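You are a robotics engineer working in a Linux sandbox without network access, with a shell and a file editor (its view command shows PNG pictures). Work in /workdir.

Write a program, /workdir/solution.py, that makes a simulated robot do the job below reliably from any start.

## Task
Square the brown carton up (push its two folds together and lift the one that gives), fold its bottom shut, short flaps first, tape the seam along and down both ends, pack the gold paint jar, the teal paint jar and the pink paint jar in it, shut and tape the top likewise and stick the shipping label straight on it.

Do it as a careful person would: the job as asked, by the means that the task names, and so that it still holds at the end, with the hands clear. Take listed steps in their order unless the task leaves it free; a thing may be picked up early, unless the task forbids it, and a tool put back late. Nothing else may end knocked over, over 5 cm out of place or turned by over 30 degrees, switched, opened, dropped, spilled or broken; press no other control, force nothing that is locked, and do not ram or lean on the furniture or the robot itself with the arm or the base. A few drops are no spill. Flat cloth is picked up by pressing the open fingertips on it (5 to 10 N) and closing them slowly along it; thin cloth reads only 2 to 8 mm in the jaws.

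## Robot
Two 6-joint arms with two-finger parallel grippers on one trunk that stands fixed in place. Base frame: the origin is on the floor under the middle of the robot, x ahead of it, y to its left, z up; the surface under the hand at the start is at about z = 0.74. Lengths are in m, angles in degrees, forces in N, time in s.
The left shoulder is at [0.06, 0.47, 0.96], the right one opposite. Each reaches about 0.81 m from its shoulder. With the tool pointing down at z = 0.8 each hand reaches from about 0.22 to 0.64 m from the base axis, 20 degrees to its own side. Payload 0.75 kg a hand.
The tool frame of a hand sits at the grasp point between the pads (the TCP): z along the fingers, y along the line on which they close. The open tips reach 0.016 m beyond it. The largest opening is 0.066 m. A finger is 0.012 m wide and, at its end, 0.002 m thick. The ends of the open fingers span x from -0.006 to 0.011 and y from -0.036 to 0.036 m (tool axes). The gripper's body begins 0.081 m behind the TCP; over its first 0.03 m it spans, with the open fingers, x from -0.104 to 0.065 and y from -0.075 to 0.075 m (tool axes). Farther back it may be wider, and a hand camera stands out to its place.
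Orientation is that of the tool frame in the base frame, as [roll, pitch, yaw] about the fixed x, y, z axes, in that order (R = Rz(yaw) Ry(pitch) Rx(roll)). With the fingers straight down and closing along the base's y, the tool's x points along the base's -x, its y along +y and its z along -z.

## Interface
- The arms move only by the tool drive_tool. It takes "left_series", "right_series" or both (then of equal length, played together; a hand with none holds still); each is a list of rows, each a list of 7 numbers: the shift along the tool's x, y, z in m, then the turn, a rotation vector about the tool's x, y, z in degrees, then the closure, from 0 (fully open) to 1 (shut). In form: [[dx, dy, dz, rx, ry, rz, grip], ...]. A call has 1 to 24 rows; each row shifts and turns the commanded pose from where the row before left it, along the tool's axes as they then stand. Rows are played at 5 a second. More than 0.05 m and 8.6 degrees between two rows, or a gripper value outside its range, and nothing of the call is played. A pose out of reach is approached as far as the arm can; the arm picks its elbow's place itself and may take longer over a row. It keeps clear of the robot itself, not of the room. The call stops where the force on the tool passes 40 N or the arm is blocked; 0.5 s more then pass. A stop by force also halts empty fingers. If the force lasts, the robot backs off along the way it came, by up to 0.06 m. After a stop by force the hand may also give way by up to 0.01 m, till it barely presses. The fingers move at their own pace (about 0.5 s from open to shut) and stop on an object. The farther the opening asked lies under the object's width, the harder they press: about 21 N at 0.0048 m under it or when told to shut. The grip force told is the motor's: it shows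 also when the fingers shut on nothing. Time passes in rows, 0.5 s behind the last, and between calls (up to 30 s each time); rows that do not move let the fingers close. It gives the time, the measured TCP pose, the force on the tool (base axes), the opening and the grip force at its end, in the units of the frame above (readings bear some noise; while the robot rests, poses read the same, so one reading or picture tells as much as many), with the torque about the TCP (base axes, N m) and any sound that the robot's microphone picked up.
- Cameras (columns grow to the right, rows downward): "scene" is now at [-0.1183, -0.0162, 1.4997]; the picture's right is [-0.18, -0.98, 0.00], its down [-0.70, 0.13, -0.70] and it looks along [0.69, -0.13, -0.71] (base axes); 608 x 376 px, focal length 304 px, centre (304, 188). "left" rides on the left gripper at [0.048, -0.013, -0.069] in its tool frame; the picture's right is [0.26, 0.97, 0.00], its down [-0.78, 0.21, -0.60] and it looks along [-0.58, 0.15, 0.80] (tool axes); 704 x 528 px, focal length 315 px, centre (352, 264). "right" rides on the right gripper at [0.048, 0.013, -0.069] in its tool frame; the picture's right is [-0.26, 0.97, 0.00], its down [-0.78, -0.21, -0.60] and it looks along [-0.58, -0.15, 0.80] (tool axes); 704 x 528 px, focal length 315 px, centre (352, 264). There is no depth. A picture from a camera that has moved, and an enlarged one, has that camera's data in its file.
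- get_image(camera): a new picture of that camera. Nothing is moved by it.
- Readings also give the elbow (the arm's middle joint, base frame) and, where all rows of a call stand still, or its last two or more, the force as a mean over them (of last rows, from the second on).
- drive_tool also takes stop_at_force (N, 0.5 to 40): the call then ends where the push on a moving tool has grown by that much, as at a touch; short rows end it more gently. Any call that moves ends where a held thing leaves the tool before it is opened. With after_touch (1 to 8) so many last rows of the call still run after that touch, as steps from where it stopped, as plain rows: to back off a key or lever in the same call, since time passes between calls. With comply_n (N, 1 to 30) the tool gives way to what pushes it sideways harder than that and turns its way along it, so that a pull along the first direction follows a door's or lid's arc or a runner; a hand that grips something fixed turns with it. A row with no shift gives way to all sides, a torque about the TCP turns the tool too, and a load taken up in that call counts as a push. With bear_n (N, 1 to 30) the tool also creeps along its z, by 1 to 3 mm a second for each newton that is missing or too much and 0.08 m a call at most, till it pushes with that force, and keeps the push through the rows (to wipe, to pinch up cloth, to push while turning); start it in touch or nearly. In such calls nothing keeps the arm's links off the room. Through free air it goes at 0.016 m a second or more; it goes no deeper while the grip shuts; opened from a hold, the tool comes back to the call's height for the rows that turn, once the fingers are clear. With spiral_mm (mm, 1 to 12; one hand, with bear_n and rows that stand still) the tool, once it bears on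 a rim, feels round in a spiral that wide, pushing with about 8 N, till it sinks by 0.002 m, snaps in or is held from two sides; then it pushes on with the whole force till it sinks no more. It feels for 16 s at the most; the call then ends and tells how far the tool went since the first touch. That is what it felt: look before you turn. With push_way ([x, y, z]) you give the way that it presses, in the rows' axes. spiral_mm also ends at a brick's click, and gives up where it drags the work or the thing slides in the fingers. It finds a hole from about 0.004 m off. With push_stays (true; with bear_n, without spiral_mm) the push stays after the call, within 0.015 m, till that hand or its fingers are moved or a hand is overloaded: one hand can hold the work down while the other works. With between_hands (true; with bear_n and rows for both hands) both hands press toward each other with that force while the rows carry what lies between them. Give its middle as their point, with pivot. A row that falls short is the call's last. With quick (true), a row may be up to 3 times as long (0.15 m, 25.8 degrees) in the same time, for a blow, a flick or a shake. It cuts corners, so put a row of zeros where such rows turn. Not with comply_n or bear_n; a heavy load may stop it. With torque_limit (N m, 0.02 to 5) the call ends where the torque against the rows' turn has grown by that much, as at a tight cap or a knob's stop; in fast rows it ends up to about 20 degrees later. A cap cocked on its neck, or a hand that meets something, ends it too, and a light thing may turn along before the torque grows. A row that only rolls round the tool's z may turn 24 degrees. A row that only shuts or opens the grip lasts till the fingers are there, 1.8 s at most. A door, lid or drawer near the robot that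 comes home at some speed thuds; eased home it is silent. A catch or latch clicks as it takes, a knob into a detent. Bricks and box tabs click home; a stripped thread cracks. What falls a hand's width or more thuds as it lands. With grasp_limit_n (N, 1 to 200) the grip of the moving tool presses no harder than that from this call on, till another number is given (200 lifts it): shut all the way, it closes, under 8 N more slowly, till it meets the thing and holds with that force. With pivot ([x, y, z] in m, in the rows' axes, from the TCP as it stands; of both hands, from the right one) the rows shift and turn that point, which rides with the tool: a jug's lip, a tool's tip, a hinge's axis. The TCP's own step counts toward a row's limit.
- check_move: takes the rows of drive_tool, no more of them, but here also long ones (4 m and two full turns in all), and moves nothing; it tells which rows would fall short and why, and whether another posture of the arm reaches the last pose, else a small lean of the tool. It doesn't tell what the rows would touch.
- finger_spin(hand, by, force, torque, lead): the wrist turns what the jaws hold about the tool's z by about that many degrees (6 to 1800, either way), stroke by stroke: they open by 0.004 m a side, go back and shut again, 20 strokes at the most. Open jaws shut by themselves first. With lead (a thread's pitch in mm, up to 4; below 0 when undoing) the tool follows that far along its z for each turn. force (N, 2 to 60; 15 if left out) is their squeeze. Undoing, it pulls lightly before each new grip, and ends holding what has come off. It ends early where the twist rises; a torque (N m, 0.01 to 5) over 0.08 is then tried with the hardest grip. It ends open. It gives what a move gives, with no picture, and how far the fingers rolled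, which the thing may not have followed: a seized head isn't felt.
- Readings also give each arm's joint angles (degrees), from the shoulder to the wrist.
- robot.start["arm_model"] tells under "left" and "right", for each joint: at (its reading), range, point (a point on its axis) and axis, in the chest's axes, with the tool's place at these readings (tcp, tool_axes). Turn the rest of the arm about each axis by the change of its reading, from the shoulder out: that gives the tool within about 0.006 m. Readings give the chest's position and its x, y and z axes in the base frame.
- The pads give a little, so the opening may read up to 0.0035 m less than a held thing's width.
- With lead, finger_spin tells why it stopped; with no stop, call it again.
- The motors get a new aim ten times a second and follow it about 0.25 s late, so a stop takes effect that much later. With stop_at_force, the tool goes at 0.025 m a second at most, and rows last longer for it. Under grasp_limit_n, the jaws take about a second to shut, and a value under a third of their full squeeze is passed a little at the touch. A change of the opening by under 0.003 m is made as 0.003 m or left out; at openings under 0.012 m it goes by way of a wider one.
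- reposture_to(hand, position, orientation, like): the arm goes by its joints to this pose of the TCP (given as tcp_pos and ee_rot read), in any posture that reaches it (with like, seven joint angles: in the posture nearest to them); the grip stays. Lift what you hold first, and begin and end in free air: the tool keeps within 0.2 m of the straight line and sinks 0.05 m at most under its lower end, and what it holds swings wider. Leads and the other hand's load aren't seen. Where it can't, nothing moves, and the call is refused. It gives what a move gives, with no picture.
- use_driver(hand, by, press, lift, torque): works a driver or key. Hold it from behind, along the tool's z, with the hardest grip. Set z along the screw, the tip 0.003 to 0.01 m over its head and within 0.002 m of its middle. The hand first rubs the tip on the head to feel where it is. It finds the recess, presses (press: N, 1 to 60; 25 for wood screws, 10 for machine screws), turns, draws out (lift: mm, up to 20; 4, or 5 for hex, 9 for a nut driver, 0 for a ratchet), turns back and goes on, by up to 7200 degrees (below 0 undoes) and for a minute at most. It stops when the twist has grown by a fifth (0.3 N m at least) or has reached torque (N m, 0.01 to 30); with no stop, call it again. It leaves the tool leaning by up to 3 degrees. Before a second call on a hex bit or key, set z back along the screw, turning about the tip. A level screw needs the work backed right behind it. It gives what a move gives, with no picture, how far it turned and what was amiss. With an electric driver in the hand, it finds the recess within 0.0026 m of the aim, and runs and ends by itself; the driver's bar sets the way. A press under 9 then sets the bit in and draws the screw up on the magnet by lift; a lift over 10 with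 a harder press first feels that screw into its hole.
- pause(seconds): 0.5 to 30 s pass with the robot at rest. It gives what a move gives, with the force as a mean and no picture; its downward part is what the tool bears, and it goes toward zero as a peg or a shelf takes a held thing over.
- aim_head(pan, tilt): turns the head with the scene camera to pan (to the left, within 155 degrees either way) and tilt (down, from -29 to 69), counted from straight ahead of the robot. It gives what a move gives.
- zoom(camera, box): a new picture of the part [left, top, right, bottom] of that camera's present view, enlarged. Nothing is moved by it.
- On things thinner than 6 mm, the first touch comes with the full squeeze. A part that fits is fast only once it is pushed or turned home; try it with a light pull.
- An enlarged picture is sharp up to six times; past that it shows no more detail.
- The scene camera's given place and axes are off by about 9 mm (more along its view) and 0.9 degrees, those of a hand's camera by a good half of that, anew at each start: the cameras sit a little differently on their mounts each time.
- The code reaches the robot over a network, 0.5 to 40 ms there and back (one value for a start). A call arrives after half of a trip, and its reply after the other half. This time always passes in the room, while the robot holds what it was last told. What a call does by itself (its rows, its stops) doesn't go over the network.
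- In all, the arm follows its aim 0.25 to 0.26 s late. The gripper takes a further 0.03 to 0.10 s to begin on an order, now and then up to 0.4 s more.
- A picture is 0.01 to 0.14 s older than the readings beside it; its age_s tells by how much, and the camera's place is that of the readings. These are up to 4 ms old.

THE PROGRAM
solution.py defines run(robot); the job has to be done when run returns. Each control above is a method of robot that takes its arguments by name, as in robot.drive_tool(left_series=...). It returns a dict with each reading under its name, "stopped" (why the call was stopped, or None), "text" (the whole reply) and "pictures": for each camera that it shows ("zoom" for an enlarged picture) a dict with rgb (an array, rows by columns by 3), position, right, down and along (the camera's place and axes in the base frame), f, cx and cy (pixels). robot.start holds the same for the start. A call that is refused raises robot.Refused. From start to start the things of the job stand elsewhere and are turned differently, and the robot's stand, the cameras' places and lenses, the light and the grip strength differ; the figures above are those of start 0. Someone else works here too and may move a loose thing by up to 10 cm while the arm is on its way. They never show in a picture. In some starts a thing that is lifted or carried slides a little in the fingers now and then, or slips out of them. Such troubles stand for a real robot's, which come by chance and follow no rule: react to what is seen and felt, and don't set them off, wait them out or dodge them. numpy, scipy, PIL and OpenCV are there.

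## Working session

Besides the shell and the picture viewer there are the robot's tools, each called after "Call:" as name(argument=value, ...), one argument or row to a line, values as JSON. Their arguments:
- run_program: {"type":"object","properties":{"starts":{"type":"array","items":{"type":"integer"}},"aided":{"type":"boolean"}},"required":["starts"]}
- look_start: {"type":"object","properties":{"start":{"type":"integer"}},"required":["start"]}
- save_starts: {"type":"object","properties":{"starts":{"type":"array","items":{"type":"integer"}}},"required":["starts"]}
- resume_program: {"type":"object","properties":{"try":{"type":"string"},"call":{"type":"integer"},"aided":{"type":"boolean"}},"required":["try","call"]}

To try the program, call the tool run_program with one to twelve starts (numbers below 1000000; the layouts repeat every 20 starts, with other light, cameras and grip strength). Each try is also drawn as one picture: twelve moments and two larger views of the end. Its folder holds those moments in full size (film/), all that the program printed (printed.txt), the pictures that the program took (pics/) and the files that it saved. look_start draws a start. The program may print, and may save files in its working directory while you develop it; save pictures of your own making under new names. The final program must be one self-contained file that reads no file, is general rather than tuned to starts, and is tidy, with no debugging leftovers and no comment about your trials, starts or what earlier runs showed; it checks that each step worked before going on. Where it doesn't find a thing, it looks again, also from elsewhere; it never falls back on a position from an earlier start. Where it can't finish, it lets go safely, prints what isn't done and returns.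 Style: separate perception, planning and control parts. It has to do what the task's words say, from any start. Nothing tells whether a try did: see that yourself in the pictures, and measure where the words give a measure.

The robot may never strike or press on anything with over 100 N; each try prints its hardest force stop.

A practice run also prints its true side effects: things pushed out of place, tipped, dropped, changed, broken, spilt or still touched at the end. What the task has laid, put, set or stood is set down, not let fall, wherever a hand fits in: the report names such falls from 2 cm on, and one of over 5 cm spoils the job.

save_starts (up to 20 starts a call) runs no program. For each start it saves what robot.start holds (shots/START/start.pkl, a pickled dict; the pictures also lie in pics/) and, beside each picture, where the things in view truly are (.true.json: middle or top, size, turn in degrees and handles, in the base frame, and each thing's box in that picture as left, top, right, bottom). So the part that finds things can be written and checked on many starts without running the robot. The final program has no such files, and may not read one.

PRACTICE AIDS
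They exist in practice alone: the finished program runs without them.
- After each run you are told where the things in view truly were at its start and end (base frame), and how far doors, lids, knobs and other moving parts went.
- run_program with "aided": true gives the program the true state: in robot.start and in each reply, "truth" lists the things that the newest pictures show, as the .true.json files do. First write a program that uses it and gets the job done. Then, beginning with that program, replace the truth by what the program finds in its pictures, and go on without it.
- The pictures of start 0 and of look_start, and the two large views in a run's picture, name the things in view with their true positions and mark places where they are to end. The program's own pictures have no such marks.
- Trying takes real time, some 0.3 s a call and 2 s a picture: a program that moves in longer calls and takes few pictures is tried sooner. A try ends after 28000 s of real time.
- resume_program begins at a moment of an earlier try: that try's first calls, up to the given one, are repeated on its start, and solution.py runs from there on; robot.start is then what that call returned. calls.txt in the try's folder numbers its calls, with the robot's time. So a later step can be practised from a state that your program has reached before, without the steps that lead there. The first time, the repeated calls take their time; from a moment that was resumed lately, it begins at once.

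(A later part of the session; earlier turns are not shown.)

View /workdir/runs/121_start168/film.png

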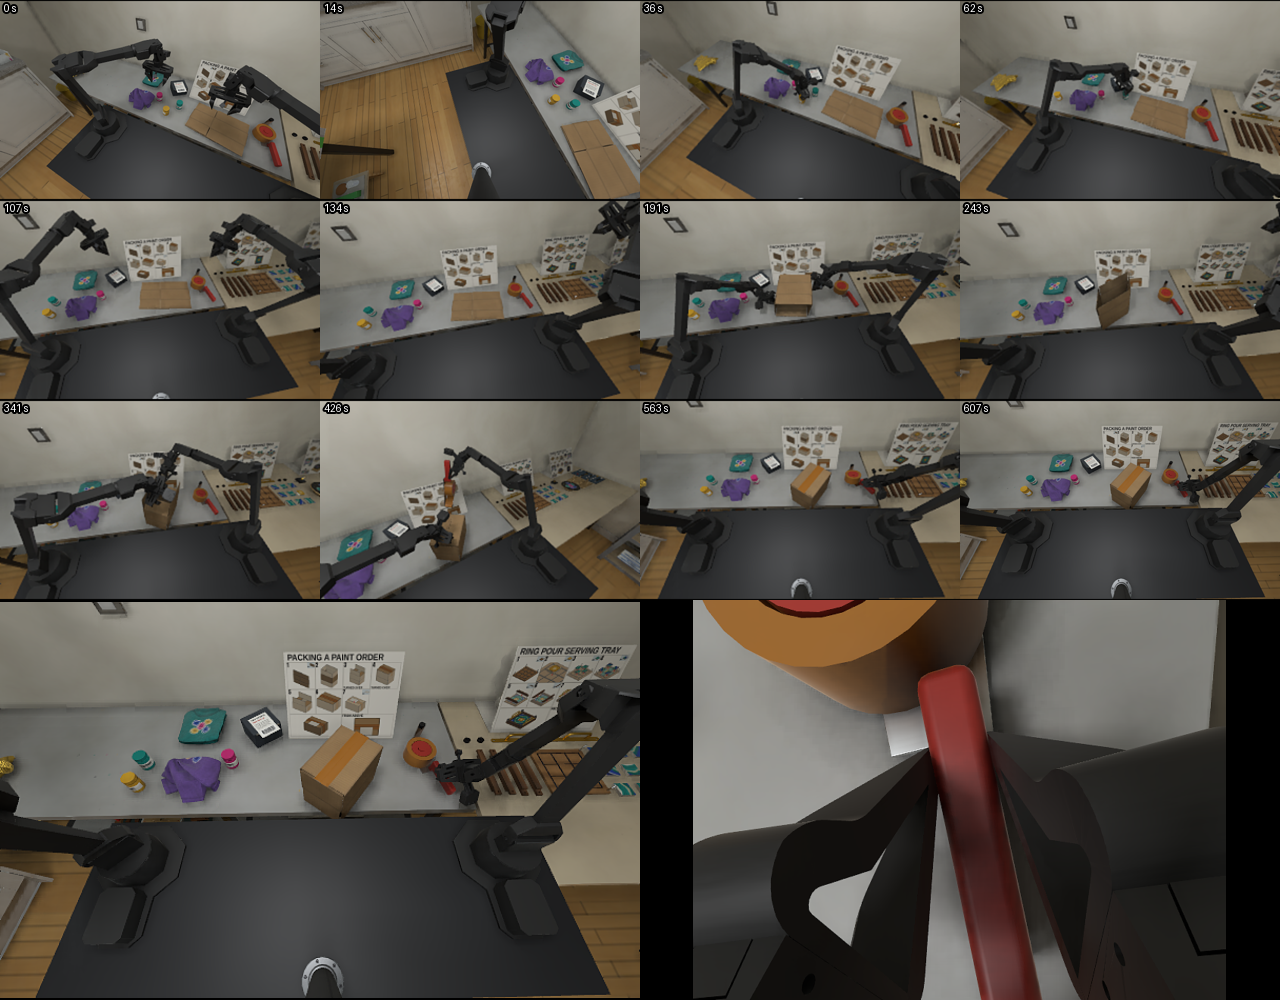

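View /workdir/runs/121_start171/film.png

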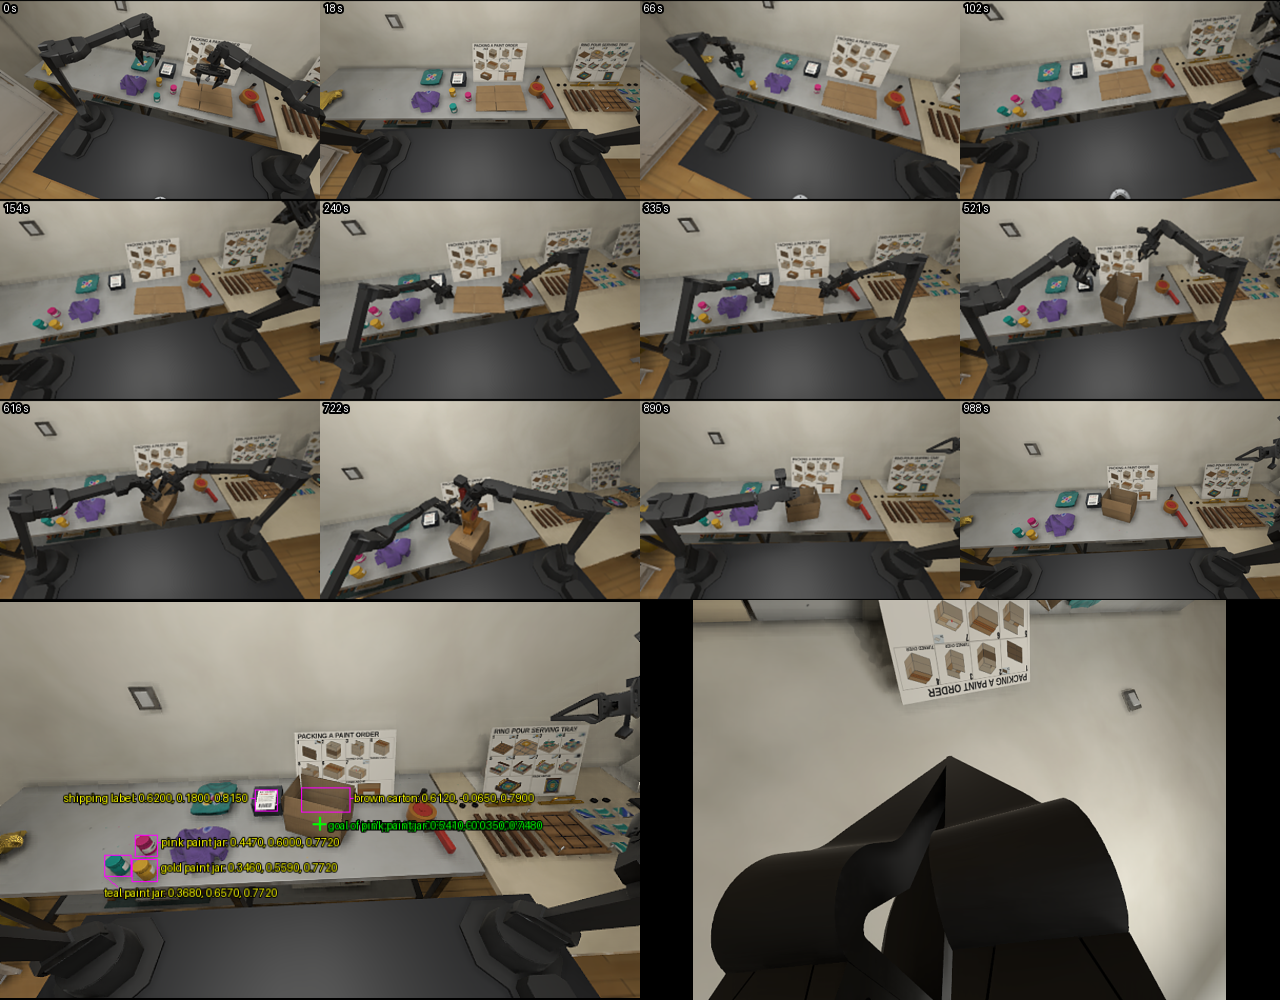

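```bash
cd /workdir; cat src/f_job.py
```

```text
# =====================================================================================================
# The job
# =====================================================================================================

ATTEMPTS = 4


def seen(thing, name):
    if thing is None:
        raise Trouble(f"the {name} is not to be seen")
    return thing


def require(condition, complaint):
    if not condition:
        raise Trouble(complaint)


def is_near(carton, other):
    return norm(carton.p - other.p) < 0.015 and abs(carton.heading - other.heading) < 6


class Job:
    """Each step begins and ends with the arms parked, looks before it acts and checks what came of it."""

    def __init__(self, robot):
        self.arms, self.eyes = Arms(robot), Eyes(robot)
        self.carton = Carton(0.35, -0.1, roll=LYING, skew=FLAT_SKEW)
        self.jars, self.packed, self.overbends = {}, [], list(OVERBENT_SKEWS)
        self.gun = self.gun_home = self.grip = self.jar_home = self.label = self.overview = None
        self.furniture, self.table_edge, self.gun_drift = [], 0.0, np.zeros(3)

    def steps(self):
        return [("look over the table", self.survey),
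                *((f"move the {colour} jar aside", self.clear_jar, colour) for colour in JARS),
                ("open the carton", self.open_carton),
                ("stand the carton up", self.stand_up),
                ("square the carton", self.set_square),
                ("fold the bottom's short flaps", self.fold_shorts),
                ("shut and tape the bottom", self.shut_and_tape),
                ("tip the carton on its side", self.tip_over),
                ("stand the carton on its bottom", self.stand_up),
                *((f"pack the {colour} jar", self.pack_jar, colour) for colour in JARS),
                ("set the carton for taping", self.set_square),
                ("fold the top's short flaps", self.fold_shorts),
                ("shut and tape the top", self.shut_and_tape),
                ("stick the label on", self.stick_label),
                ("leave the tape gun in its place", self.tidy_gun)]

    # ----- looking ------------------------------------------------------------------------------------

    def room(self, *more):
        jars = [part for colour, jar in self.jars.items() if colour not in self.packed for part in placed(jar, JAR)]
        shape = self.furniture + placed(self.label, FEEDER) + placed(self.gun or self.gun_home, GUN) + jars + list(more)
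        return Room(shape, self.table_edge)

    def find(self, name, finder, radius, near):
        """Looks with the head and, if that won't do, with each hand that has nothing else to do."""
        found = self.eyes.find(finder, radius, near)
        for hand in self.arms.parked():
            if found is None:
                self.arms.approach(OPEN, **{hand: [lookout(hand)]})
                found = finder(self.eyes.from_hand(hand))
                self.arms.park(hand)
        return seen(found, name)

    def see_carton(self, *others):
        """Finds the carton, in the state that it should be in or with one of these changes."""
        states = dict.fromkeys([self.carton, *(self.carton.but(**changes) for changes in others)])
        self.carton = self.find("carton", lambda view: find_carton(view, *states), 0.27, self.carton.p)
        return self.carton

    def glimpse_carton(self):
        """With the hands over it. Gives the view too."""
        view = self.eyes.close_up(self.carton.p, 0.27)
        return fit_carton(view, view.evidence("brown"), self.carton)[0], view

    def carton_stayed(self):
        carton, view = self.glimpse_carton()
        require(is_near(carton, self.carton), "the carton was moved")
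        return view

    def see_jar(self, colour):
        near = self.jars[colour].p if colour in self.jars else None
        self.jars[colour] = self.find(f"{colour} jar", lambda view: find_jar(view, colour), 0.16, near)
        return self.jars[colour].p

    def see_gun(self):
        self.gun = self.find("tape gun", find_gun, 0.25, self.gun and self.gun.p)
        return self.gun

    def see_grip(self):
        tool = self.arms.pose("right")
        view = self.eyes.close_up(tool @ SWUNG_GRIP.inverse() @ (-0.1, 0.03, 0), 0.17)
        self.grip = seen(find_grip(view, tool), "tape gun in the hand")

    def see_label(self):
        near = self.label and self.label.p
        self.label = self.find("label on its feeder", lambda view: find_label(view, FEEDER_TOP, near=near), 0.14, near)
        return self.label

    def survey(self):
        self.arms.park()
        ahead = self.eyes.calibrate()
        self.overview = self.eyes.wide(30, 55)
        self.table_edge = find_table_edge(ahead)
        leaflet = find_leaflet(ahead, self.table_edge)
        self.furniture = cloths(self.overview) + (placed(leaflet, LEAFLET_BULK) if leaflet else [])
        for colour in JARS:
            if (jar := find_jar(ahead, colour)) is not None:
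                self.jars[colour] = jar
        self.label, self.gun = find_label(ahead, FEEDER_TOP), find_gun(ahead)
        self.see_label()
        self.gun_home = self.see_gun()

    # ----- the jars -----------------------------------------------------------------------------------

    def take_jar(self, colour, grip, later):
        """Takes the jar by its lid; grip gives the hand's pose for a jar's foot and a height above it."""
        arms, foot = self.arms, self.jars[colour].p
        arms.approach(OPEN, left=[grip(foot, 0.1), grip(foot, 0), *later])
        arms.move(left=grip(foot, 0.04))
        arms.settle("left")
        jar = find_jar(self.eyes.past_open_fingers(arms.pose("left")), colour, foot)
        require(jar is not None and norm(jar.p - foot) < 0.04, "the jar was moved")
        foot = jar.p
        arms.move(left=[grip(foot, 0.04), grip(foot, 0.03), grip(foot, 0), SHUT, SHUT], step=0.015)
        arms.hold("left", "jar")
        self.jar_home = grip(foot, 0)
        return foot

    def clear_jar(self, colour):
        foot = self.see_jar(colour)
        if foot[1] > 0.3:
            return
        spot = seen(plan_parking(self.room(), lambda point: bare_table(self.overview, point), foot), "free place for a jar")
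        tilt = tilt_for("left", foot, spot)

        def grip(place, up):
            return jar_grip(place, bearing("left", place), tilt, up)

        foot = self.take_jar(colour, grip, [grip(spot, 0)])
        self.arms.move(left=[grip(foot, 0.085), grip(spot, 0.085)])
        self.jars[colour] = Pose(spot)
        self.set_jar_down(grip(spot, 0))
        self.arms.park("left")

    def set_jar_down(self, grip):
        self.arms.move(left=grip.shifted(0, 0, 0.02))
        self.arms.move(left=[grip.shifted(0, 0, -0.003), OPEN, OPEN, grip.shifted(0, 0, 0.05)], step=0.01)

    def pack_jar(self, colour):
        carton, foot, berth = self.see_carton(), self.see_jar(colour), BERTHS[len(self.packed)]
        require(norm((foot - carton.p)[:2]) > 0.09, "the jar is in the carton, but not in its place")
        entry, end = berth[:2]
        azimuth = plan_jar_azimuth(self.room(), carton, berth, foot)

        def grip(place, up):
            return jar_grip(place, azimuth, berth[3], up)

        way = [grip(foot, 0.19), in_berth(carton, berth, entry, 0.19)]
        self.take_jar(colour, grip, way)
        self.arms.move(left=way)
        self.arms.settle("left")
        hanging = way[-1].p - (JAR_GRIP + 0.004) * UP
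        miss = seen(find_carried_jar(self.carton_stayed(), colour, hanging), "jar in the hand") - hanging
        aim = carton.at(carton.place - 0.85 * miss)
        self.arms.move(left=[in_berth(aim, berth, entry, up) for up in (0.17, 0.035)], step=0.02)
        self.arms.move(left=[in_berth(aim, berth, spot, 0.011) for spot in (entry, end)], step=0.006)
        self.arms.move(left=[in_berth(aim, berth, end, -0.002), closure(0.058)], step=0.004)
        self.arms.move(left=[in_berth(aim, berth, spot, up) for spot, up in ((end, 0.036), (entry, 0.056), (entry, 0.16))],
                       step=0.015)
        require(lies_in(self.eyes.from_hand("left"), colour, carton), "the jar is not in the carton")
        self.packed.append(colour)
        self.arms.park("left")

    # ----- squaring the carton up ---------------------------------------------------------------------

    def clamp_folds(self, floor, stances, later):
        """Puts the shut fingers against both folds, in postures that serve for the later place too.

        Gives, for each hand, the carton's floor as that hand feels it.
        """
        arms = self.arms

        def beside(z, floors):
            return both(lambda hand: beside_fold(floors[hand], hand, 0.018, z[hand] if isinstance(z, dict) else z, stances))

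        floors = both(lambda hand: floor)
        arms.approach(SHUT, **both(lambda hand: [beside_fold(place, hand, 0.018, z, stances) for place, z in
                                                 ((floor, 0.07), (floor, 0), (later, 0))]))
        self.carton_stayed()
        arms.move(**beside(0.022, floors))
        arms.settle(*HANDS)
        arms.move(**beside(0.012, floors))
        arms.feel(0.035, left=-UP, right=-UP)
        floors = both(lambda hand: floor.shifted(0, 0, arms.tip(hand)[2] - TABLE))
        require(all(abs(each.p[2] - TABLE) < 0.018 for each in floors.values()), "a hand came down on something")
        arms.move(**beside({"left": 0.0005, "right": 0.0065}, floors), step=0.005)
        arms.feel(0.04, together=True, **both(lambda hand: -SIDE[hand] * floor.R[:, 1]))
        return both(lambda hand: floors[hand] @ Pose(
            (0, (floor.inverse() @ arms.tip(hand))[1] - fold_y(hand) - SIDE[hand] * 0.0013, 0)))

    def slide_flat(self, room, flat, goal):
        stances, along = plan_sliding(room, flat, goal)
        self.clamp_folds(flat.floor @ Pose((along, 0, 0)), stances, goal.floor @ Pose((along, 0, 0)))
        held = both(lambda hand: flat.floor.inverse() @ self.arms.want(hand).shifted(0, 0, 0.001))
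        self.carton = goal
        self.arms.move(**both(lambda hand: [step.floor @ held[hand] for step in turning(flat, goal)]), step=0.012, swing=3)
        self.arms.move(**both(lambda hand: [goal.floor @ held[hand].shifted(0, SIDE[hand] * 0.024, up) for up in (0, 0.04)]))
        self.arms.park()
        require(norm(self.see_carton().p - goal.p) < 0.03, "the carton did not slide along")

    def prise(self, floor, height, force):
        """Pushes the right fold at that height and lifts it. Gives the height and the push with which it gave, or None."""
        arms, z, push = self.arms, height, 0.01

        def span():
            return norm(arms.tip("left") - arms.tip("right"))

        for _ in range(4):
            arms.move(right=[on_arc(floor, 0, y, z=z + up) for y, up in ((-0.012, 0.004), (-0.012, 0), (0.006, 0))], step=0.005)
            miss = (floor.inverse() @ arms.tip("right"))[2] - height
            if abs(miss) < 0.0005:
                break
            z -= 0.7 * miss
        while True:
            arms.move(right=on_arc(floor, 0, push, z=z + 0.015), step=0.004)
            missing = force + arms.force("right") @ floor.R[:, 1]
            if missing < 2 or push > 0.04:
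                break
            push += np.clip(missing / 2000, 0.002, 0.006)
        flat = span()
        arms.move(right=[on_arc(floor, 14, push - 0.001, z=z), on_arc(floor, 23, push - 0.006, z=z)], step=0.008)
        if flat - span() > 0.003:
            return z, push
        arms.move(right=[on_arc(floor, 14, push - 0.006, z=z), on_arc(floor, 4, 0.004, z=z)], step=0.008)
        return None

    def open_carton(self):
        """Slides the flat carton to where both hands get at it, pushes its folds together and bends it past square."""
        arms, room = self.arms, self.room()
        if self.see_carton({"skew": FLAT_SKEW}).skew < 50:
            return
        goal, along = plan_opening(room, self.carton)
        if goal is not self.carton:
            self.slide_flat(room, self.carton, goal)
        flat = self.carton
        floor = flat.floor @ Pose((along, 0, 0))
        floors = self.clamp_folds(floor, OPENING_STANCES, floor)
        arms.move(left=beside_fold(floors["left"], "left", 0, -0.0005))
        tries = (self.prise(floors["right"], height, force) for height, force in
                 ((0.007, 22), (0.0083, 22), (0.0057, 22), (0.0043, 22), (0.0075, 28), (0.0095, 28), (0.005, 28)))
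        z, push = seen(next(filter(None, tries), None), "fold that gives")

        def right(*points):
            return [on_arc(floors["right"], *point, z=z) for point in points]

        def left(*points):
            return [raising(floors["left"], *point) for point in points]

        arms.move(right=right((32, push / 2), (45, 0.007), (58, 0.005, 0.002), (66, 0.003, 0.003), (80, 0.002, 0.003)), step=0.008)
        arms.move(left=left((80, 0.015), (80, 0.035), (80, 0.06)), step=0.006)
        arms.move(left=left((92, 0.06), (104, 0.06), (115, 0.06), (104, 0.045), (92, 0.02), (80, 0)),
                  right=right(*((angle, 0.002, 0.004) for angle in (92, 104, 115, 104, 92, 80))), step=0.008)
        arms.move(right=right((66, 0.002, 0.003), (58, 0, 0.002), (50, -0.004), (50, -0.03)), step=0.008)
        arms.move(left=beside_fold(floors["left"], "left", 0.025, 0.02))
        arms.park()
        self.carton = flat.skewed(LEANING_SKEW)
        require(abs(self.see_carton().skew) < 50, "the carton fell flat again")

    def shove(self, lying, by):
        arms, hand = self.arms, "left" if lying.y > 0 else "right"
        way = [shoving(lying, *point) for point in ((-0.02, 0.05), (-0.02,), (by,), (by - 0.02,), (by - 0.02, 0.05))]
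        arms.approach(OPEN, **{hand: way})
        self.carton_stayed()
        self.carton = shoved(lying, by)
        arms.move(**{hand: way}, step=0.012)
        arms.park(hand)
        return self.see_carton()

    def stand_up(self):
        arms, room, lying = self.arms, self.room(), self.see_carton({"roll": LYING})
        if lying.roll == STANDING:
            return
        by, _ = plan_shove(room, lying)
        lying = self.shove(lying, by) if by else lying
        standing = plan_standing(room, lying)
        way_to, way_round = standing_up(lying, standing)
        arms.approach(OPEN, left=way_to + way_round)
        arms.move(left=way_to[1])
        arms.settle("left")
        self.carton_stayed()
        arms.move(left=[way_to[2], SHUT, SHUT, *way_round[:2]], step=0.01, swing=5)
        arms.hold("left", "carton")
        self.carton = standing
        arms.move(left=way_round[2:], step=0.012, swing=5)
        arms.feel(0.05, left=-UP)
        arms.move(left=[OPEN, OPEN, arms.want("left").shifted(0, 0, 0.055)], step=0.012)
        arms.park("left")
        require(self.see_carton({"roll": LYING}).roll == STANDING, "the carton does not stand")

    def set_square(self):
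        """Holds the standing carton by its short flaps, bends out what skew it has and carries it to where it is taped."""
< truncated lines 305-382 >
..._IN)
        require(pinched, "a short flap was not pinched")

    def fold_longs(self, carton):
        """Both hands fold the long flaps to a roof; the left one, its jaws astride the ridge, presses that flat and holds it."""
        arms, angles = self.arms, (-18, 0, 12, 24, 36, 48, 58)
        left = [push_long(carton, "left", angle + np.interp(angle, (0, 24), (0, 8))) for angle in angles]
        right = [push_long(carton, "right", angle) for angle in angles]
        arms.approach({"left": OPEN, "right": closure(HOLDING_GAP)}, left=[left[0].shifted(0.06 * UP), *left, on_seam(carton, 0, 0)],
                      right=[right[0].shifted(0.06 * UP), *right])
        arms.move(left=left[0].shifted(0.04 * UP), right=right[0].shifted(0.04 * UP))
        arms.settle(*HANDS)
        self.carton_stayed()
        arms.move(left=left, right=right, step=0.007)
        arms.move(left=[on_seam(carton, -0.004, 0.024), on_seam(carton, -0.002, 0.012)], step=0.006, swing=4)
        arms.move(right=right[-1] @ Pose((0, 0, -0.07)), step=0.012)
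        arms.move(left=(on_seam(carton, 0, -0.014), closure(HOLDING_GAP)), step=0.006)
        arms.park("right")
        self.carton = carton.but(flaps=FLAPS_SHUT, skew=0.0)
        return self.see_carton()

    def hover_over_gun(self):
        """Gives the gun once it has stayed where it was seen. If someone has moved it, that is its place from then on."""
        for _ in range(ATTEMPTS):
            before, gun = self.gun, self.see_gun()
            if before is not None and norm(gun.p - before.p) > 0.025:
                self.gun_home = gun
            down, rise, _ = gun_pickup(gun)
            self.arms.approach(OPEN, right=[down[0].shifted(0, 0, 0.04), *down, *rise])
            self.arms.move(right=down[0].toward(down[1], 0.15))
            self.arms.settle("right")
            if filled(self.eyes.close_up(gun.p, 0.25), "vivid", placed(gun, GUN_ROLL + GUN_RED)) > 0.7:
                return gun
            self.arms.park("right")
        raise Trouble("the tape gun does not stay in its place")

    def take_gun(self):
        arms = self.arms
        down, rise, spin = gun_pickup(self.hover_over_gun())
        self.gun = None
        arms.move(right=down[1], step=0.015)
        pressed = max(0.0, -arms.lag("right")[2] - 0.003)
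        arms.move(right=[down[1].shifted(0, 0, pressed), SHUT, SHUT])
        arms.hold("right", "tape gun")
        arms.move(right=rise, step=0.015)
        arms.move(right=spin, step=0.025, swing=7)

    def return_gun(self):
        """Allows for how far from its place the gun ended before."""
        arms = self.arms
        down, rise, spin = gun_pickup(self.gun_home.shifted(-self.gun_drift), askew=10)
        way = spin[::-1] + [rise[-1], down[1].shifted(0, 0, 0.07)]
        arms.glide(right=[posture_for("right", way + [down[1]])])
        arms.move(right=way[1:], step=0.025, swing=7)
        arms.move(right=down[1].shifted(0, 0, 0.002), step=0.008)
        arms.move(right=[OPEN, OPEN, down[0], down[0].shifted(0, 0, 0.05)], step=0.015)
        arms.park("right")
        self.gun = self.gun_home
        self.gun_drift = np.clip(self.gun_drift + self.see_gun() @ GUN_MIDDLE - self.gun_home @ GUN_MIDDLE, -0.03, 0.03)

    def tidy_gun(self):
        def in_place():
            off = self.gun_home.inverse() @ self.gun
            return norm(off @ GUN_MIDDLE - GUN_MIDDLE) < 0.038 and abs(off.yaw) < 26

        if not in_place():
            self.take_gun()
            self.return_gun()
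        require(in_place(), "the tape gun is not back in its place")

    def roll(self, carton, *points, step=0.005):
        """Takes the roller through the points and gives what was heard: the tape rips wherever it takes hold."""
        heard = len(self.arms.sounds)
        self.arms.move(right=[taping(carton, self.grip, *point) for point in points], step=step, swing=3)
        return self.arms.sounds[heard:]

    def press(self, carton, points, where, firm=lambda: False):
        """Goes on through the points till the tape takes hold or the push is firm, and gives that point."""
        point = next((point for point in points if "rip" in self.roll(carton, point) or firm()), None)
        require(point is not None, f"the tape did not stick to the {where}")
        return point

    def tape_far_wall(self, carton):
        """Presses the tape on, rolls it down the wall and up to the edge, and ends over the top.

        The later the wall is met, the farther out and the lower the roller is than it looks. Gives by how much.
        """
        roll, self.grip = partial(self.roll, carton), SWUNG_GRIP
        self.arms.glide(right=[posture_for("right", [taping(carton, self.grip, *point) for point in TAPE_ROUTE])])
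        roll((0.16, 0.04, -20), step=0.02)
        self.see_grip()
        roll((0.16, 0.04, -25), (0.155, -0.01, -25), step=0.02)
        self.see_grip()
        roll((0.15, -0.015, -25))
        along, *_ = self.press(carton, [(u, -0.015, -25) for u in np.arange(0.118, 0.07, -0.005)], "far wall")
        late = 0.85 * (0.107 - along)
        for push in (0.004, 0.009, 0.014):
            roll((along - push, late - 0.018, -25), (along - push, late - 0.032, -25))
            roll((along - push, late - 0.016, -25))
            held = "rip" in roll((along - push, late + 0.018, -25))
            roll((0.13 - late, late + 0.024, -25), step=0.01)
            if held:
                break
            roll((0.145, 0.02, -25), (0.14, late - 0.018, -25), step=0.01)
        roll((0.13, 0.04, -20), (0.112, 0.045, -5), (0.1, 0.045, 8), step=0.01)
        return late

    def tape_top(self, carton, late):
        """On the way the left hand leaves the seam to the roller and rests lightly beside it."""
        arms, roll = self.arms, partial(self.roll, carton)

        def press(points):
            return self.press(carton, points, "top", lambda: arms.lag("right")[2] < free - 0.0135)

        def roll_to(along, z):
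            return press([(along - late, z - deeper, 8) for deeper in (0, 0.005, 0.01)])[1]

        self.see_grip()
        roll((0.092 - late, 0.03, 8), step=0.01)
        free = arms.lag("right")[2]
        along, z, _ = press([(0.092 - late - 0.002 * k, 0.008 - 0.005 * k, 8) for k in range(7)])
        roll((along, z - 0.005, 8))
        z = roll_to(0.04, z - 0.005)
        arms.move(left=[arms.want("left").shifted(0, 0, 0.03), SHUT, beside_seam(carton, -0.04, 0.08, 0.045),
                        beside_seam(carton, 0, 0.08, 0.04)], step=0.015)
        z = roll_to(-0.03, roll_to(0.005, z))
        arms.move(left=[beside_seam(carton, 0, 0.05, up) for up in (0.038, 0.025)], step=0.008)
        for _ in range(2):
            arms.feel(0.05, left=-UP)
        roll((-0.102 - late, roll_to(-0.065, z), 8))
        roll((-0.105 - late, 0.03, 8), (-0.12, 0.033, 25), (-0.138, 0.028, 50), (-0.137, 0.015, 64), step=0.008)

    def tape_near_wall(self, carton, began):
        """Dabs lower and lower till the tape takes hold, which may be on the edge, and rolls it down from a little below that.

        Gives whether the tape has held together till it got round the edge.
        """
        roll = partial(self.roll, carton)

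        def dabs():
            for height in drop + vec(0.006, -0.006, -0.018):
                roll((-0.137, height + 0.012, 68), (-0.132, height - 0.004, 68), step=0.008)
                yield from ((-0.105 + 0.01 * k, height + 0.0055 * k, 70 + 2 * k, 0.003 + 0.004 * k) for k in range(3))

        self.see_grip()
        drop = unseen_drop(carton, self.arms.pose("right") @ self.grip.inverse())
        along, z, *stance = self.press(carton, dabs(), "near wall")
        whole = "snap" not in self.arms.sounds[began:]
        roll((-0.137, z - 0.004, 68), (-0.132, z - 0.022, 68), step=0.008)
        any("snap" in roll((along + 0.003, z - down, *stance)) for down in (0.018, 0.033, 0.046, 0.058))
        roll((-0.13, 0, 68), (-0.15, 0.04, 40), (-0.16, 0.06, 15), step=0.01)
        roll((-0.1, 0.1, 0), (0.06, 0.12, -10), step=0.02)
        return whole

    def shut_and_tape(self):
        arms, carton = self.arms, self.fold_longs(self.see_carton({"flaps": SHORTS_IN}, {"flaps": HALF_SHUT}))
        self.take_gun()
        late = self.tape_far_wall(carton)
        began = len(arms.sounds)
        self.tape_top(carton, late)
        whole = self.tape_near_wall(carton, began)
        arms.move(left=[beside_seam(carton, 0, 0.055, 0.028), (beside_seam(carton, 0, 0.06, 0.05), OPEN), OPEN], step=0.01)
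        arms.park("left")
        self.return_gun()
        carton = self.see_carton({"flaps": HALF_SHUT})
        require(whole, "the tape tore off")
        require(is_taped(self.eyes.close_up(carton.p, 0.18), carton), "the tape does not run along the seam and down the wall")
        if carton.is_tube:
            self.carton = lying_after(carton)

    # ----- the label ----------------------------------------------------------------------------------

    def take_label(self, label, tilt, azimuth):
        """Feels for the feeder's top and front, then pinches the end that juts out. Gives what the arm's reading is off by."""
        arms, off = self.arms, np.zeros(3)

        def grip(**offsets):
            return label_grip(label.shifted(off), tilt, azimuth=azimuth, **offsets)

        arms.approach(SHUT, left=label_route(label, self.carton, tilt, azimuth))
        arms.move(left=grip(along=0.03, up=0.04))
        arms.settle("left")
        arms.move(left=grip(along=0.03, up=0.02), step=0.008)
        arms.feel(0.05, left=-UP)
        off += UP * (arms.tip("left")[2] - FEEDER_TOP - 0.007)
        arms.move(left=[grip(along=0.03, up=0.015), grip(along=-0.045, up=0.015), closure(0.035), grip(along=-0.045)], step=0.015)
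        arms.settle("left")
        arms.move(left=grip(along=0.004), step=0.008)
        arms.feel(0.045, left=label.R[:, 0])
        off += label.R[:, 0] * ((arms.pose("left").p - grip().p) @ label.R[:, 0] - 0.0195)
        arms.move(left=[grip(along=0.003), SHUT, SHUT], step=0.008)
        arms.move(left=[grip(along=-back, up=up) for back, up in
                        ((0, 0.008), (0.01, 0.015), (0.03, 0.02), (0.06, 0.03), (0.11, 0.05))], step=0.005)
        arms.move(left=grip(along=-0.11, up=0.11))
        return off

    def aim_label(self, correction, azimuth):
        """Holds the label over the carton and sets it straight by eye. Gives the correction to the hand's pose for that."""
        for _ in range(ATTEMPTS):
            shown = label_shown(self.carton)
            self.arms.move(left=laying(shown, correction, azimuth), step=0.012, swing=4)
            self.arms.settle("left")
            carton, _ = self.glimpse_carton()
            if not is_near(carton, self.carton):
                self.carton = carton
                continue
            miss = seen(find_hanging_label(self.eyes.close_up(carton.rim.p, 0.14), label_pinch(shown)), "label in the hand")
            correction = miss.inverse() @ correction
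            if norm(miss.p) < 0.005 and norm(turn_of(miss.R)) < 3.5:
                break
        return correction

    def stick_label(self):
        """The left hand lays the label on, far end first; the right one tacks that end and then presses the rest down."""
        arms, label, carton = self.arms, self.see_label(), self.see_carton()
        room = Room(self.furniture + [carton.shape.reshape(-1, 3)], self.table_edge)
        tilt, azimuth = plan_label(room, label, carton)
        correction = self.aim_label(Pose(self.take_label(label, tilt, azimuth) @ label.R), azimuth)
        place = label_place(self.carton)

        def grips(*points):
            return [laying(place, correction, azimuth, *point) for point in points]

        arms.move(left=grips((0.017, 0.07), (0.015, 0.05), (0.011, 0.04), (0.007, 0.028), (0.004, 0.015), (0.003, 0.01)), step=0.005)
        arms.feel(0.03, left=-UP)
        arms.move(left=arms.want("left").shifted(0, 0, 0.005))
        arms.approach(SHUT, right=[on_label(place, 0.04, 0, 0.05)])
        arms.move(right=on_label(place, 0.04, 0, 0.018))
        arms.feel(0.04, right=-UP)
        down = (place.inverse() @ arms.want("right") @ FINGERTIP)[2] - 0.001
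        arms.move(left=[(arms.want("left").shifted(0, 0, 0.005), closure(0.012)), *grips((-0.012, 0.01), (-0.04, 0.014))], step=0.005)
        arms.move(left=grips((-0.08, 0.05)))
        arms.park("left")
        for spot in ((0, 0), (-0.04, 0.02), (-0.04, -0.018), (0.04, -0.018), (0.04, 0.02)):
            arms.move(right=[arms.want("right").shifted(0, 0, 0.02), *(on_label(place, *spot, z) for z in (down + 0.02, down))], step=0.008)
        arms.move(right=arms.want("right").shifted(0, 0, 0.04))
        arms.park("right")
        stuck = find_label(self.eyes.close_up(place.p, 0.14), place.p[2], (place.yaw,), place.p)
        require(stuck is not None and abs(wrap(stuck.yaw - place.yaw, 180)) < 10 and norm(stuck.p - place.p) < 0.02,
                "the label is not straight on the carton")

    # ----- the whole ----------------------------------------------------------------------------------

    def let_go(self):
        """Puts back a jar or the tape gun, leaves anything else where it is, and parks the arms."""
        arms = self.arms
        arms.relax()
        if arms.holds("right") == "tape gun":
            arms.move(right=arms.want("right").shifted(unit(arms.want("right").p - self.carton.p) * 0.03 + 0.08 * UP), step=0.015)
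        if arms.holds("left") == "jar":
            height = max(arms.want("left").p[2], self.jar_home.p[2] + 0.19)
            arms.move(left=[Pose((*pose.p[:2], height), pose.R) for pose in (arms.want("left"), self.jar_home)])
            self.set_jar_down(self.jar_home)
        free = [hand for hand in HANDS if arms.holds(hand) != "tape gun" and hand not in arms.parked()]
        if free:
            arms.move(**{hand: [closure(min(FULL_OPENING, arms.opening(hand) + 0.008))] * 2 for hand in free})
            with suppress(Trouble):
                arms.move(**{hand: arms.want(hand) @ Pose((0, 0, -0.04)) for hand in free}, step=0.012)
            arms.park(*free)
        if arms.holds("right"):
            self.return_gun()

    def succeeds(self, name, step, *arguments):
        try:
            step(*arguments)
            return True
        except (Trouble, self.arms.robot.Refused) as trouble:
            print(f"Trying to {name}: {trouble}.")
            return False

    def attempt(self, *step):
        for _ in range(ATTEMPTS):
            if self.succeeds(*step):
                return True
            if not any(self.succeeds("let go", self.let_go) for _ in range(ATTEMPTS)):
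                break
        return False


def run(robot):
    job = Job(robot)
    steps = job.steps()
    while steps and job.attempt(*steps[0]):
        del steps[0]
    print("Not done: " + ", ".join(name for name, *_ in steps) + "." if steps else "The carton is packed, taped and labelled.")
```

```bash
cd /workdir; cat src/e_control.py; sed -n 300,385p src/f_job.py
```

```text
# =====================================================================================================
# Control
# =====================================================================================================

OPEN, SHUT = 0.0, 1.0
MOST_ROWS = 24
EASING = (0.015, 0.006, 0.002)
FEELING_STEP = 0.0022
WIDTHS = {"jar": (0.036, 0.056), "tape gun": (0.017, 0.03), "carton": (0.0012, 0.012)}


class Trouble(Exception):
    """A step did not work."""


def closure(opening):
    return 1 - opening / FULL_OPENING


def both(way):
    return {hand: way(hand) for hand in HANDS}


class Arm:
    """Turns wanted poses into rows. Each joint is led by its friction and its sag, so that it gets there."""

    def __init__(self, hand, pose, joints):
        self.hand, self.grip, self.trim, self.holds, self.parked = hand, OPEN, np.zeros(6), None, False
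        self.restart(pose, joints)

    def restart(self, pose, joints):
        self.want = self.sent = pose
        self.joints, self.way = joints_near(self.hand, pose, joints), np.zeros(6)

    def led(self):
        """What to ask for so that the tool comes to rest at the wanted pose."""
        out = norm((self.want @ (0, 0, -0.1) - shoulder(self.hand))[:2])
        friction = vec(0.14, 0.12 + 2.1 * out, 0.46, 0.18, 0.25, 0.2)
        sag = vec(0, 3.35 * out - 0.27, 0.42, 0, 0, 0)
        return tool_at(self.hand, self.joints + self.way * friction - sag - self.trim)

    def row_to(self, pose, grip):
        joints = joints_near(self.hand, pose, self.joints)
        self.way = np.clip(self.way + wrap(joints - self.joints) / 0.15, -1, 1)
        self.want, self.joints, self.grip, self.parked = pose, joints, grip, False
        self.holds = self.holds if grip == SHUT else None
        step = self.sent.inverse() @ self.led()
        shift, rotation = step.p, turn_of(step.R)
        share = min(1, 0.049 / max(norm(shift), 1e-9), 8.5 / max(norm(rotation), 1e-9))
        self.sent = self.sent @ Pose(share * shift, turn(share * rotation))
        return [float(x) for x in (*(share * shift), *(share * rotation), grip)]

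    def learn_trim(self, measured):
        joints = joints_near(self.hand, measured, self.joints)
        self.trim = np.clip(self.trim + 0.55 * wrap(joints - self.joints), -2.5, 2.5)
        self.joints = joints


class Arms:
    """Moves the hands through poses in the base frame."""

    def __init__(self, robot):
        self.robot, self.reading, self.sounds = robot, robot.start, []
        self.arms = both(lambda hand: Arm(hand, self.pose(hand), self.joints(hand)))

    def call(self, name, **arguments):
        self.reading = getattr(self.robot, name)(**arguments)
        for line in self.reading["text"].splitlines():
            if line.startswith("heard:"):
                self.sounds += line[6:].replace(",", " ").split()

    def pose(self, hand):
        R = Rotation.from_euler("xyz", self.reading[hand + "_ee_rot"], degrees=True).as_matrix()
        return Pose(self.reading[hand + "_tcp_pos"], R)

    def joints(self, hand):
        return np.delete(self.reading[hand + "_joint angles"], 2)

    def tip(self, hand):
        return self.pose(hand) @ FINGERTIP

    def want(self, hand):
        return self.arms[hand].want

    def lag(self, hand):
        """What the hand is short of the wanted place; it grows with the push on what the hand touches."""
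        return self.want(hand).p - self.pose(hand).p

    def force(self, hand):
        return vec(*self.reading[hand + "_ft_force"])

    def opening(self, hand):
        return self.reading[hand + "_width"]

    def hold(self, hand, thing):
        """Checks that the thing is in the shut hand, now and after each call till the hand is opened."""
        least, most = WIDTHS[thing]
        self.arms[hand].holds = thing if least < self.opening(hand) < most else None
        if not self.holds(hand):
            raise Trouble(f"the {thing} is not in the hand")

    def holds(self, hand):
        return self.arms[hand].holds

    def relax(self):
        """Takes the pressure off whatever the hands touch; two shut hands part, as they may clamp it between them."""
        busy = [hand for hand in HANDS if hand not in self.parked()]
        clamping = len(busy) == 2 and max(map(self.opening, HANDS)) < 0.001
        apart = 0.02 * clamping * unit((self.tip("left") - self.tip("right")) * (1, 1, 0))
        if busy:
            self.move(**{hand: self.pose(hand).shifted(SIDE[hand] * apart + 0.002 * UP) for hand in busy}, step=0.008)

    def play(self, rows, **arguments):
        """Plays rows of a pose and a closure for each hand that moves; a call that ends early is taken up again."""
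        breaks = 0
        while rows:
            series = {hand + "_series": [self.arms[hand].row_to(*row[hand]) for row in rows[:MOST_ROWS]] for hand in rows[0]}
            self.call("drive_tool", **series, **arguments)
            stopped, short = self.reading["stopped"], re.search("out of reach.*", self.reading["text"])
            for hand, arm in self.arms.items():
                if stopped or (short and hand in rows[0]):
                    arm.restart(self.pose(hand), self.joints(hand))
                    arm.sent = arm.led()
                arm.joints = joints_near(hand, arm.want, self.joints(hand))
                if arm.holds:
                    self.hold(hand, arm.holds)
            if stopped and "left the tool" not in stopped:
                raise Trouble("a hand met something")
            breaks += bool(short) and not re.search(r"short by 0\.0(0|1\b)", short[0])
            if breaks > 3:
                raise Trouble("a hand could not reach its place")
            row = re.search(r"row (\d+)", stopped or (short[0] if short else ""))
            rows = rows[min(int(row[1]), max(len(rows) - 1, 1)) if row else MOST_ROWS:]

    def move(self, step=0.03, swing=6.0, **arguments):
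        """left, right: a pose, a closure, a pair of them or a list of such entries; both lists are played together."""
        paths = {hand: arguments.pop(hand) for hand in HANDS if hand in arguments}
        paths = {hand: path if isinstance(path, list) else [path] for hand, path in paths.items()}
        now = {hand: (self.want(hand), self.arms[hand].grip) for hand in paths}
        rows, last = [], max(map(len, paths.values())) - 1
        for index in range(last + 1):
            goal, count, size = {}, 1, 0
            for hand, path in paths.items():
                entry, (pose, grip) = path[min(index, len(path) - 1)], now[hand]
                goal[hand] = entry if isinstance(entry, tuple) else (entry, grip) if isinstance(entry, Pose) else (pose, entry)
                way = pose.inverse() @ goal[hand][0]
                shift, angle = norm(way.p), norm(turn_of(way.R))
                needed = max(shift / step, angle / swing, wrist_travel(hand, pose, goal[hand][0]) / 9)
                count, size = max(count, int(np.ceil(needed - 1e-6))), max(size, shift + 0.003 * angle)
            shares = [(k + 1) / count for k in range(count)]
            if index == last:
                shares[-1:] = [1 - left / size for left in EASING if left < 0.7 * size / count] + [1]
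            rows += [{hand: (now[hand][0].toward(pose, share), grip) for hand, (pose, grip) in goal.items()}
                     for share in shares]
            now = goal
        if "bear_n" in arguments:  # the push lasts for one call only
            rows = [rows[round(k)] for k in np.linspace(0, len(rows) - 1, min(len(rows), MOST_ROWS))]
        self.play(rows, **arguments)

    def glide(self, pace=1.0, **ways):
        """left, right: lists of joints, between which each joint turns evenly."""
        rows, now = [], {hand: self.arms[hand].joints for hand in ways}
        for leg in zip(*ways.values()):
            goal = dict(zip(ways, leg))
            count = max(rows_between(hand, now[hand], goal[hand], pace) for hand in ways)
            shares = [(k + 1) / count for k in range(count)]
            rows += [{hand: (tool_at(hand, now[hand] + share * (goal[hand] - now[hand])), self.arms[hand].grip)
                      for hand in ways} for share in shares]
            now = goal
        self.play(rows)

    def park(self, *hands):
        """Takes the hands up and out to the sides, and there brings the robot's own aim into step with ours."""
        hands = hands or HANDS
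        for hand in hands:
            self.arms[hand].trim = np.zeros(6)
        self.glide(**{hand: way_out(hand, self.arms[hand].joints) for hand in hands})
        for hand in hands:
            pose, joints = self.want(hand), self.arms[hand].joints
            self.call("reposture_to", hand=hand, position=pose.p.tolist(), like=np.insert(joints, 2, 0).tolist(),
                      orientation=Rotation.from_matrix(pose.R).as_euler("xyz", degrees=True).tolist())
            self.arms[hand].restart(pose, joints)
            self.arms[hand].parked = True

    def parked(self):
        return [hand for hand in HANDS if self.arms[hand].parked]

    def approach(self, grip, **paths):
        """From the sides to the first pose of each path, in a posture from which the rest can be played."""
        for hand in paths:
            self.arms[hand].grip = grip[hand] if isinstance(grip, dict) else grip
        self.glide(**{hand: way_in(hand, path) for hand, path in paths.items()})

    def settle(self, *hands):
        """In free air: takes out most of what is left between the wanted and the read pose."""
        off = [hand for hand in hands if norm(self.lag(hand)) > 0.004]
        for hand in off:
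            self.arms[hand].learn_trim(self.pose(hand))
        if off:
            self.move(**{hand: self.want(hand) for hand in off})

    def feel(self, reach, together=False, **ways):
        """Moves each hand on along its way till it is held back; if together, all go on till all are.

        A stretched arm shows the touch by its lag and a folded one by the force, which has less friction in it upward.
        """
        least = dict.fromkeys(ways, np.inf)
        for _ in range(int(reach / FEELING_STEP) + 1):
            least = {hand: min(least[hand], self.lag(hand) @ way) for hand, way in ways.items()}
            free = [hand for hand, way in ways.items()
                    if self.lag(hand) @ way < max(least[hand], -0.001) + 0.0038 and -self.force(hand) @ way < 25 - 10 * abs(way[2])]
            if not free:
                return
            self.move(**{hand: self.want(hand).shifted(FEELING_STEP * ways[hand]) for hand in (ways if together else free)})
        raise Trouble("a hand felt nothing where it should")
        arms.park("left")
        require(self.see_carton({"roll": LYING}).roll == STANDING, "the carton does not stand")

    def set_square(self):
        """Holds the standing carton by its short flaps, bends out what skew it has and carries it to where it is taped."""
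        arms, carton, room = self.arms, self.see_carton(), self.room()
        goal = plan_taping(room, carton.but(skew=0.0) if carton.may_shear else carton)
        way = turning(carton, goal, 4)
        if carton.skew > SQUARE_SKEW and self.overbends:
            overbent = plan_overbending(room, carton, self.overbends[0])
            way = turning(carton, overbent) + turning(overbent, goal)

        def held(hand):
            return [by_short_flap(step, hand, 10).shifted(0, 0, 0.004) for step in way] + [by_short_flap(goal, hand, 7)]

        arms.approach(OPEN, **both(lambda hand: [by_short_flap(carton, hand, 7, 0.06, 10), *held(hand)]))
        arms.move(**both(lambda hand: by_short_flap(carton, hand, 7, 0.045, 10)))
        arms.settle(*HANDS)
        self.carton_stayed()
        arms.move(**both(lambda hand: [by_short_flap(carton, hand, 7, 0, 10), SHUT, SHUT]), step=0.01)
        for hand in HANDS:
            arms.hold(hand, "carton")
        arms.move(**both(held), step=0.012, swing=4)
        del self.overbends[:1]
        arms.move(**both(lambda hand: [OPEN, OPEN, by_short_flap(goal, hand, 7, 0.06, 10)]), step=0.012)
        arms.park()
        self.carton = goal
        skew = self.see_carton().skew
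        require(abs(skew) <= SQUARE_SKEW * (1 if skew > 0 and self.overbends else 2), "the carton is not square")

    def tip_over(self):
        """A quarter turn between the fingertips of both hands."""
        arms, first = self.arms, self.see_carton({"roll": UPSIDE_DOWN})
        if first.roll == LYING:
            return
        last, slopes = plan_hug(self.room(), first)
        gaps = both(lambda hand: 0.0)

        def hugging(*points):
            return both(lambda hand: [hug(carton, hand, slopes[hand], gaps[hand] + gap, lift) for carton, gap, lift in points])

        way = [(step, -HUG_SQUEEZE, lift) for step, lift in zip(turning(first, last), HUG_LIFTS)]
        arms.approach(SHUT, **hugging((first, 0.04, 0.08), *way))
        arms.move(**hugging((first, 0.04, 0), (first, 0.018, 0)))
        arms.settle(*HANDS)
        self.carton_stayed()
        inward = both(lambda hand: SIDE[hand] * first.pose.R[:, 0])
        arms.feel(0.04, together=True, **inward)
        gaps = both(lambda hand: (hugging((first, 0, 0))[hand][0].p - arms.want(hand).p) @ inward[hand])
        arms.move(**hugging((first, -HUG_SQUEEZE, 0)))
        self.carton = last
        arms.move(**hugging(*way, (last, -HUG_SQUEEZE, 0.002)), step=0.02, swing=7, between_hands=True, bear_n=12)
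        arms.move(**hugging((last, 0.05, 0.002)), step=0.008)
        arms.move(**hugging((last, 0.06, 0.1)))
        arms.park()
        require(self.see_carton({"roll": UPSIDE_DOWN}).roll == LYING, "the carton does not lie on its side")

    # ----- shutting and taping ------------------------------------------------------------------------

    def fold_shorts(self):
        """Pushes both short flaps in, then breaks their creases by pinching each against its wall."""
        arms, carton = self.arms, self.see_carton()

        def pushing(*points):
            return both(lambda hand: [push_short(carton, hand, *point) for point in points])

        def pinching(*points):
            return both(lambda hand: [astride(carton, hand, *point) if isinstance(point, tuple) else point for point in points])

        arms.approach(closure(PUSHING_GAP), **pushing((-25, 0.06), (115,)))
        arms.move(**pushing((-25, 0.045)))
        arms.settle(*HANDS)
        self.carton_stayed()
        arms.move(**pushing(*((angle,) for angle in (-25, 0, 15, 30, 45, 60, 75, 90, 103, 116, 90, 60)), (45, 0.03)), step=0.008)
        self.carton = carton.but(flaps=(60, 0))
        self.carton_stayed()
        arms.move(**pinching((-0.02, 0.065), OPEN, (-0.01, 0.055)), step=0.015)
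        arms.move(**pinching((-0.012, 0.01), (-0.016, -0.025), closure(0.04), (-0.008, -0.025), closure(0.025), (-0.004, -0.025),
                             SHUT, SHUT), step=0.008)
        pinched = all(0.0025 < arms.opening(hand) < 0.011 for hand in HANDS)
        arms.move(**pinching(closure(0.03), (-0.01, -0.025), OPEN, (-0.016, -0.025), (-0.016, 0.09)), step=0.008)
        arms.park()
        self.carton = carton.but(flaps=SHORTS_IN)
        require(pinched, "a short flap was not pinched")

    def fold_longs(self, carton):
```

```bash
cd /workdir; ls runs/121_start171/pics/*.png | tail -30; tail -110 runs/121_start171/calls.txt | awk '{printf "%s %s %s; ", $1,$2,$4}'
```

```text
runs/121_start171/pics/349_zoom.png
runs/121_start171/pics/355_zoom.png
runs/121_start171/pics/365_zoom.png
runs/121_start171/pics/367_zoom.png
runs/121_start171/pics/374_zoom.png
runs/121_start171/pics/378_zoom.png
runs/121_start171/pics/388_zoom.png
runs/121_start171/pics/393_zoom.png
runs/121_start171/pics/402_zoom.png
runs/121_start171/pics/404_zoom.png
runs/121_start171/pics/409_zoom.png
runs/121_start171/pics/419_zoom.png
runs/121_start171/pics/422_zoom.png
runs/121_start171/pics/443_zoom.png
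runs/121_start171/pics/473_zoom.png
runs/121_start171/pics/499_zoom.png
runs/121_start171/pics/501_zoom.png
runs/121_start171/pics/503_zoom.png
runs/121_start171/pics/505_zoom.png
runs/121_start171/pics/513_zoom.png
runs/121_start171/pics/536_zoom.png
runs/121_start171/pics/538_zoom.png
runs/121_start171/pics/540_zoom.png
runs/121_start171/pics/547_zoom.png
runs/121_start171/pics/556_zoom.png
runs/121_start171/pics/561_zoom.png
runs/121_start171/pics/571_zoom.png
runs/121_start171/pics/576_zoom.png
runs/121_start171/pics/585_zoom.png
runs/121_start171/pics/590_zoom.png
435 768.5 drive_tool; 436 770.5 drive_tool; 437 774.8 drive_tool; 438 777.0 drive_tool; 439 782.3 drive_tool; 440 783.1 reposture_to; 441 786.2 drive_tool; 442 791.5 drive_tool; 443 794.3 drive_tool; 444 797.2 drive_tool; 445 802.4 drive_tool; 446 805.9 drive_tool; 447 806.6 reposture_to; 448 808.1 aim_head; 449 808.1 zoom; 450 809.6 aim_head; 451 809.6 zoom; 452 810.9 aim_head; 453 810.9 zoom; 454 811.9 aim_head; 455 812.0 zoom; 456 833.1 drive_tool; 457 838.5 drive_tool; 458 843.8 drive_tool; 459 844.8 drive_tool; 460 846.7 drive_tool; 461 847.7 aim_head; 462 847.7 zoom; 463 848.5 drive_tool; 464 849.3 drive_tool; 465 850.0 drive_tool; 466 850.7 drive_tool; 467 851.5 drive_tool; 468 852.2 drive_tool; 469 852.9 drive_tool; 470 853.7 drive_tool; 471 854.4 drive_tool; 472 855.1 drive_tool; 473 855.9 drive_tool; 474 856.6 drive_tool; 475 857.3 drive_tool; 476 858.1 drive_tool; 477 859.2 drive_tool; 478 864.6 drive_tool; 479 866.9 drive_tool; 480 868.8 drive_tool; 481 873.0 drive_tool; 482 873.7 reposture_to; 483 874.5 reposture_to; 484 875.6 aim_head; 485 875.6 zoom; 486 876.9 aim_head; 487 876.9 zoom; 488 878.3 aim_head; 489 878.3 zoom; 490 884.3 drive_tool; 491 889.7 drive_tool; 492 891.0 drive_tool; 493 892.3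 drive_tool; 494 893.4 aim_head; 495 893.4 zoom; 496 897.8 drive_tool; 497 898.7 drive_tool; 498 899.9 drive_tool; 499 901.6 drive_tool; 500 906.9 drive_tool; 501 907.8 drive_tool; 502 908.6 reposture_to; 503 909.8 aim_head; 504 909.8 zoom; 505 915.9 drive_tool; 506 918.0 drive_tool; 507 919.4 drive_tool; 508 920.4 aim_head; 509 920.5 zoom; 510 924.9 drive_tool; 511 925.8 drive_tool; 512 926.9 drive_tool; 513 928.6 drive_tool; 514 934.2 drive_tool; 515 935.1 drive_tool; 516 935.9 reposture_to; 517 937.1 aim_head; 518 937.1 zoom; 519 943.0 drive_tool; 520 945.2 drive_tool; 521 946.6 drive_tool; 522 947.6 aim_head; 523 947.6 zoom; 524 952.2 drive_tool; 525 953.2 drive_tool; 526 954.3 drive_tool; 527 956.1 drive_tool; 528 961.4 drive_tool; 529 962.3 drive_tool; 530 963.1 reposture_to; 531 964.3 aim_head; 532 964.3 zoom; 533 970.5 drive_tool; 534 972.8 drive_tool; 535 974.1 drive_tool; 536 975.1 aim_head; 537 975.2 zoom; 538 976.7 drive_tool; 539 977.4 drive_tool; 540 978.5 drive_tool; 541 980.3 drive_tool; 542 985.6 drive_tool; 543 986.9 drive_tool; 544 987.7 reposture_to; 
```

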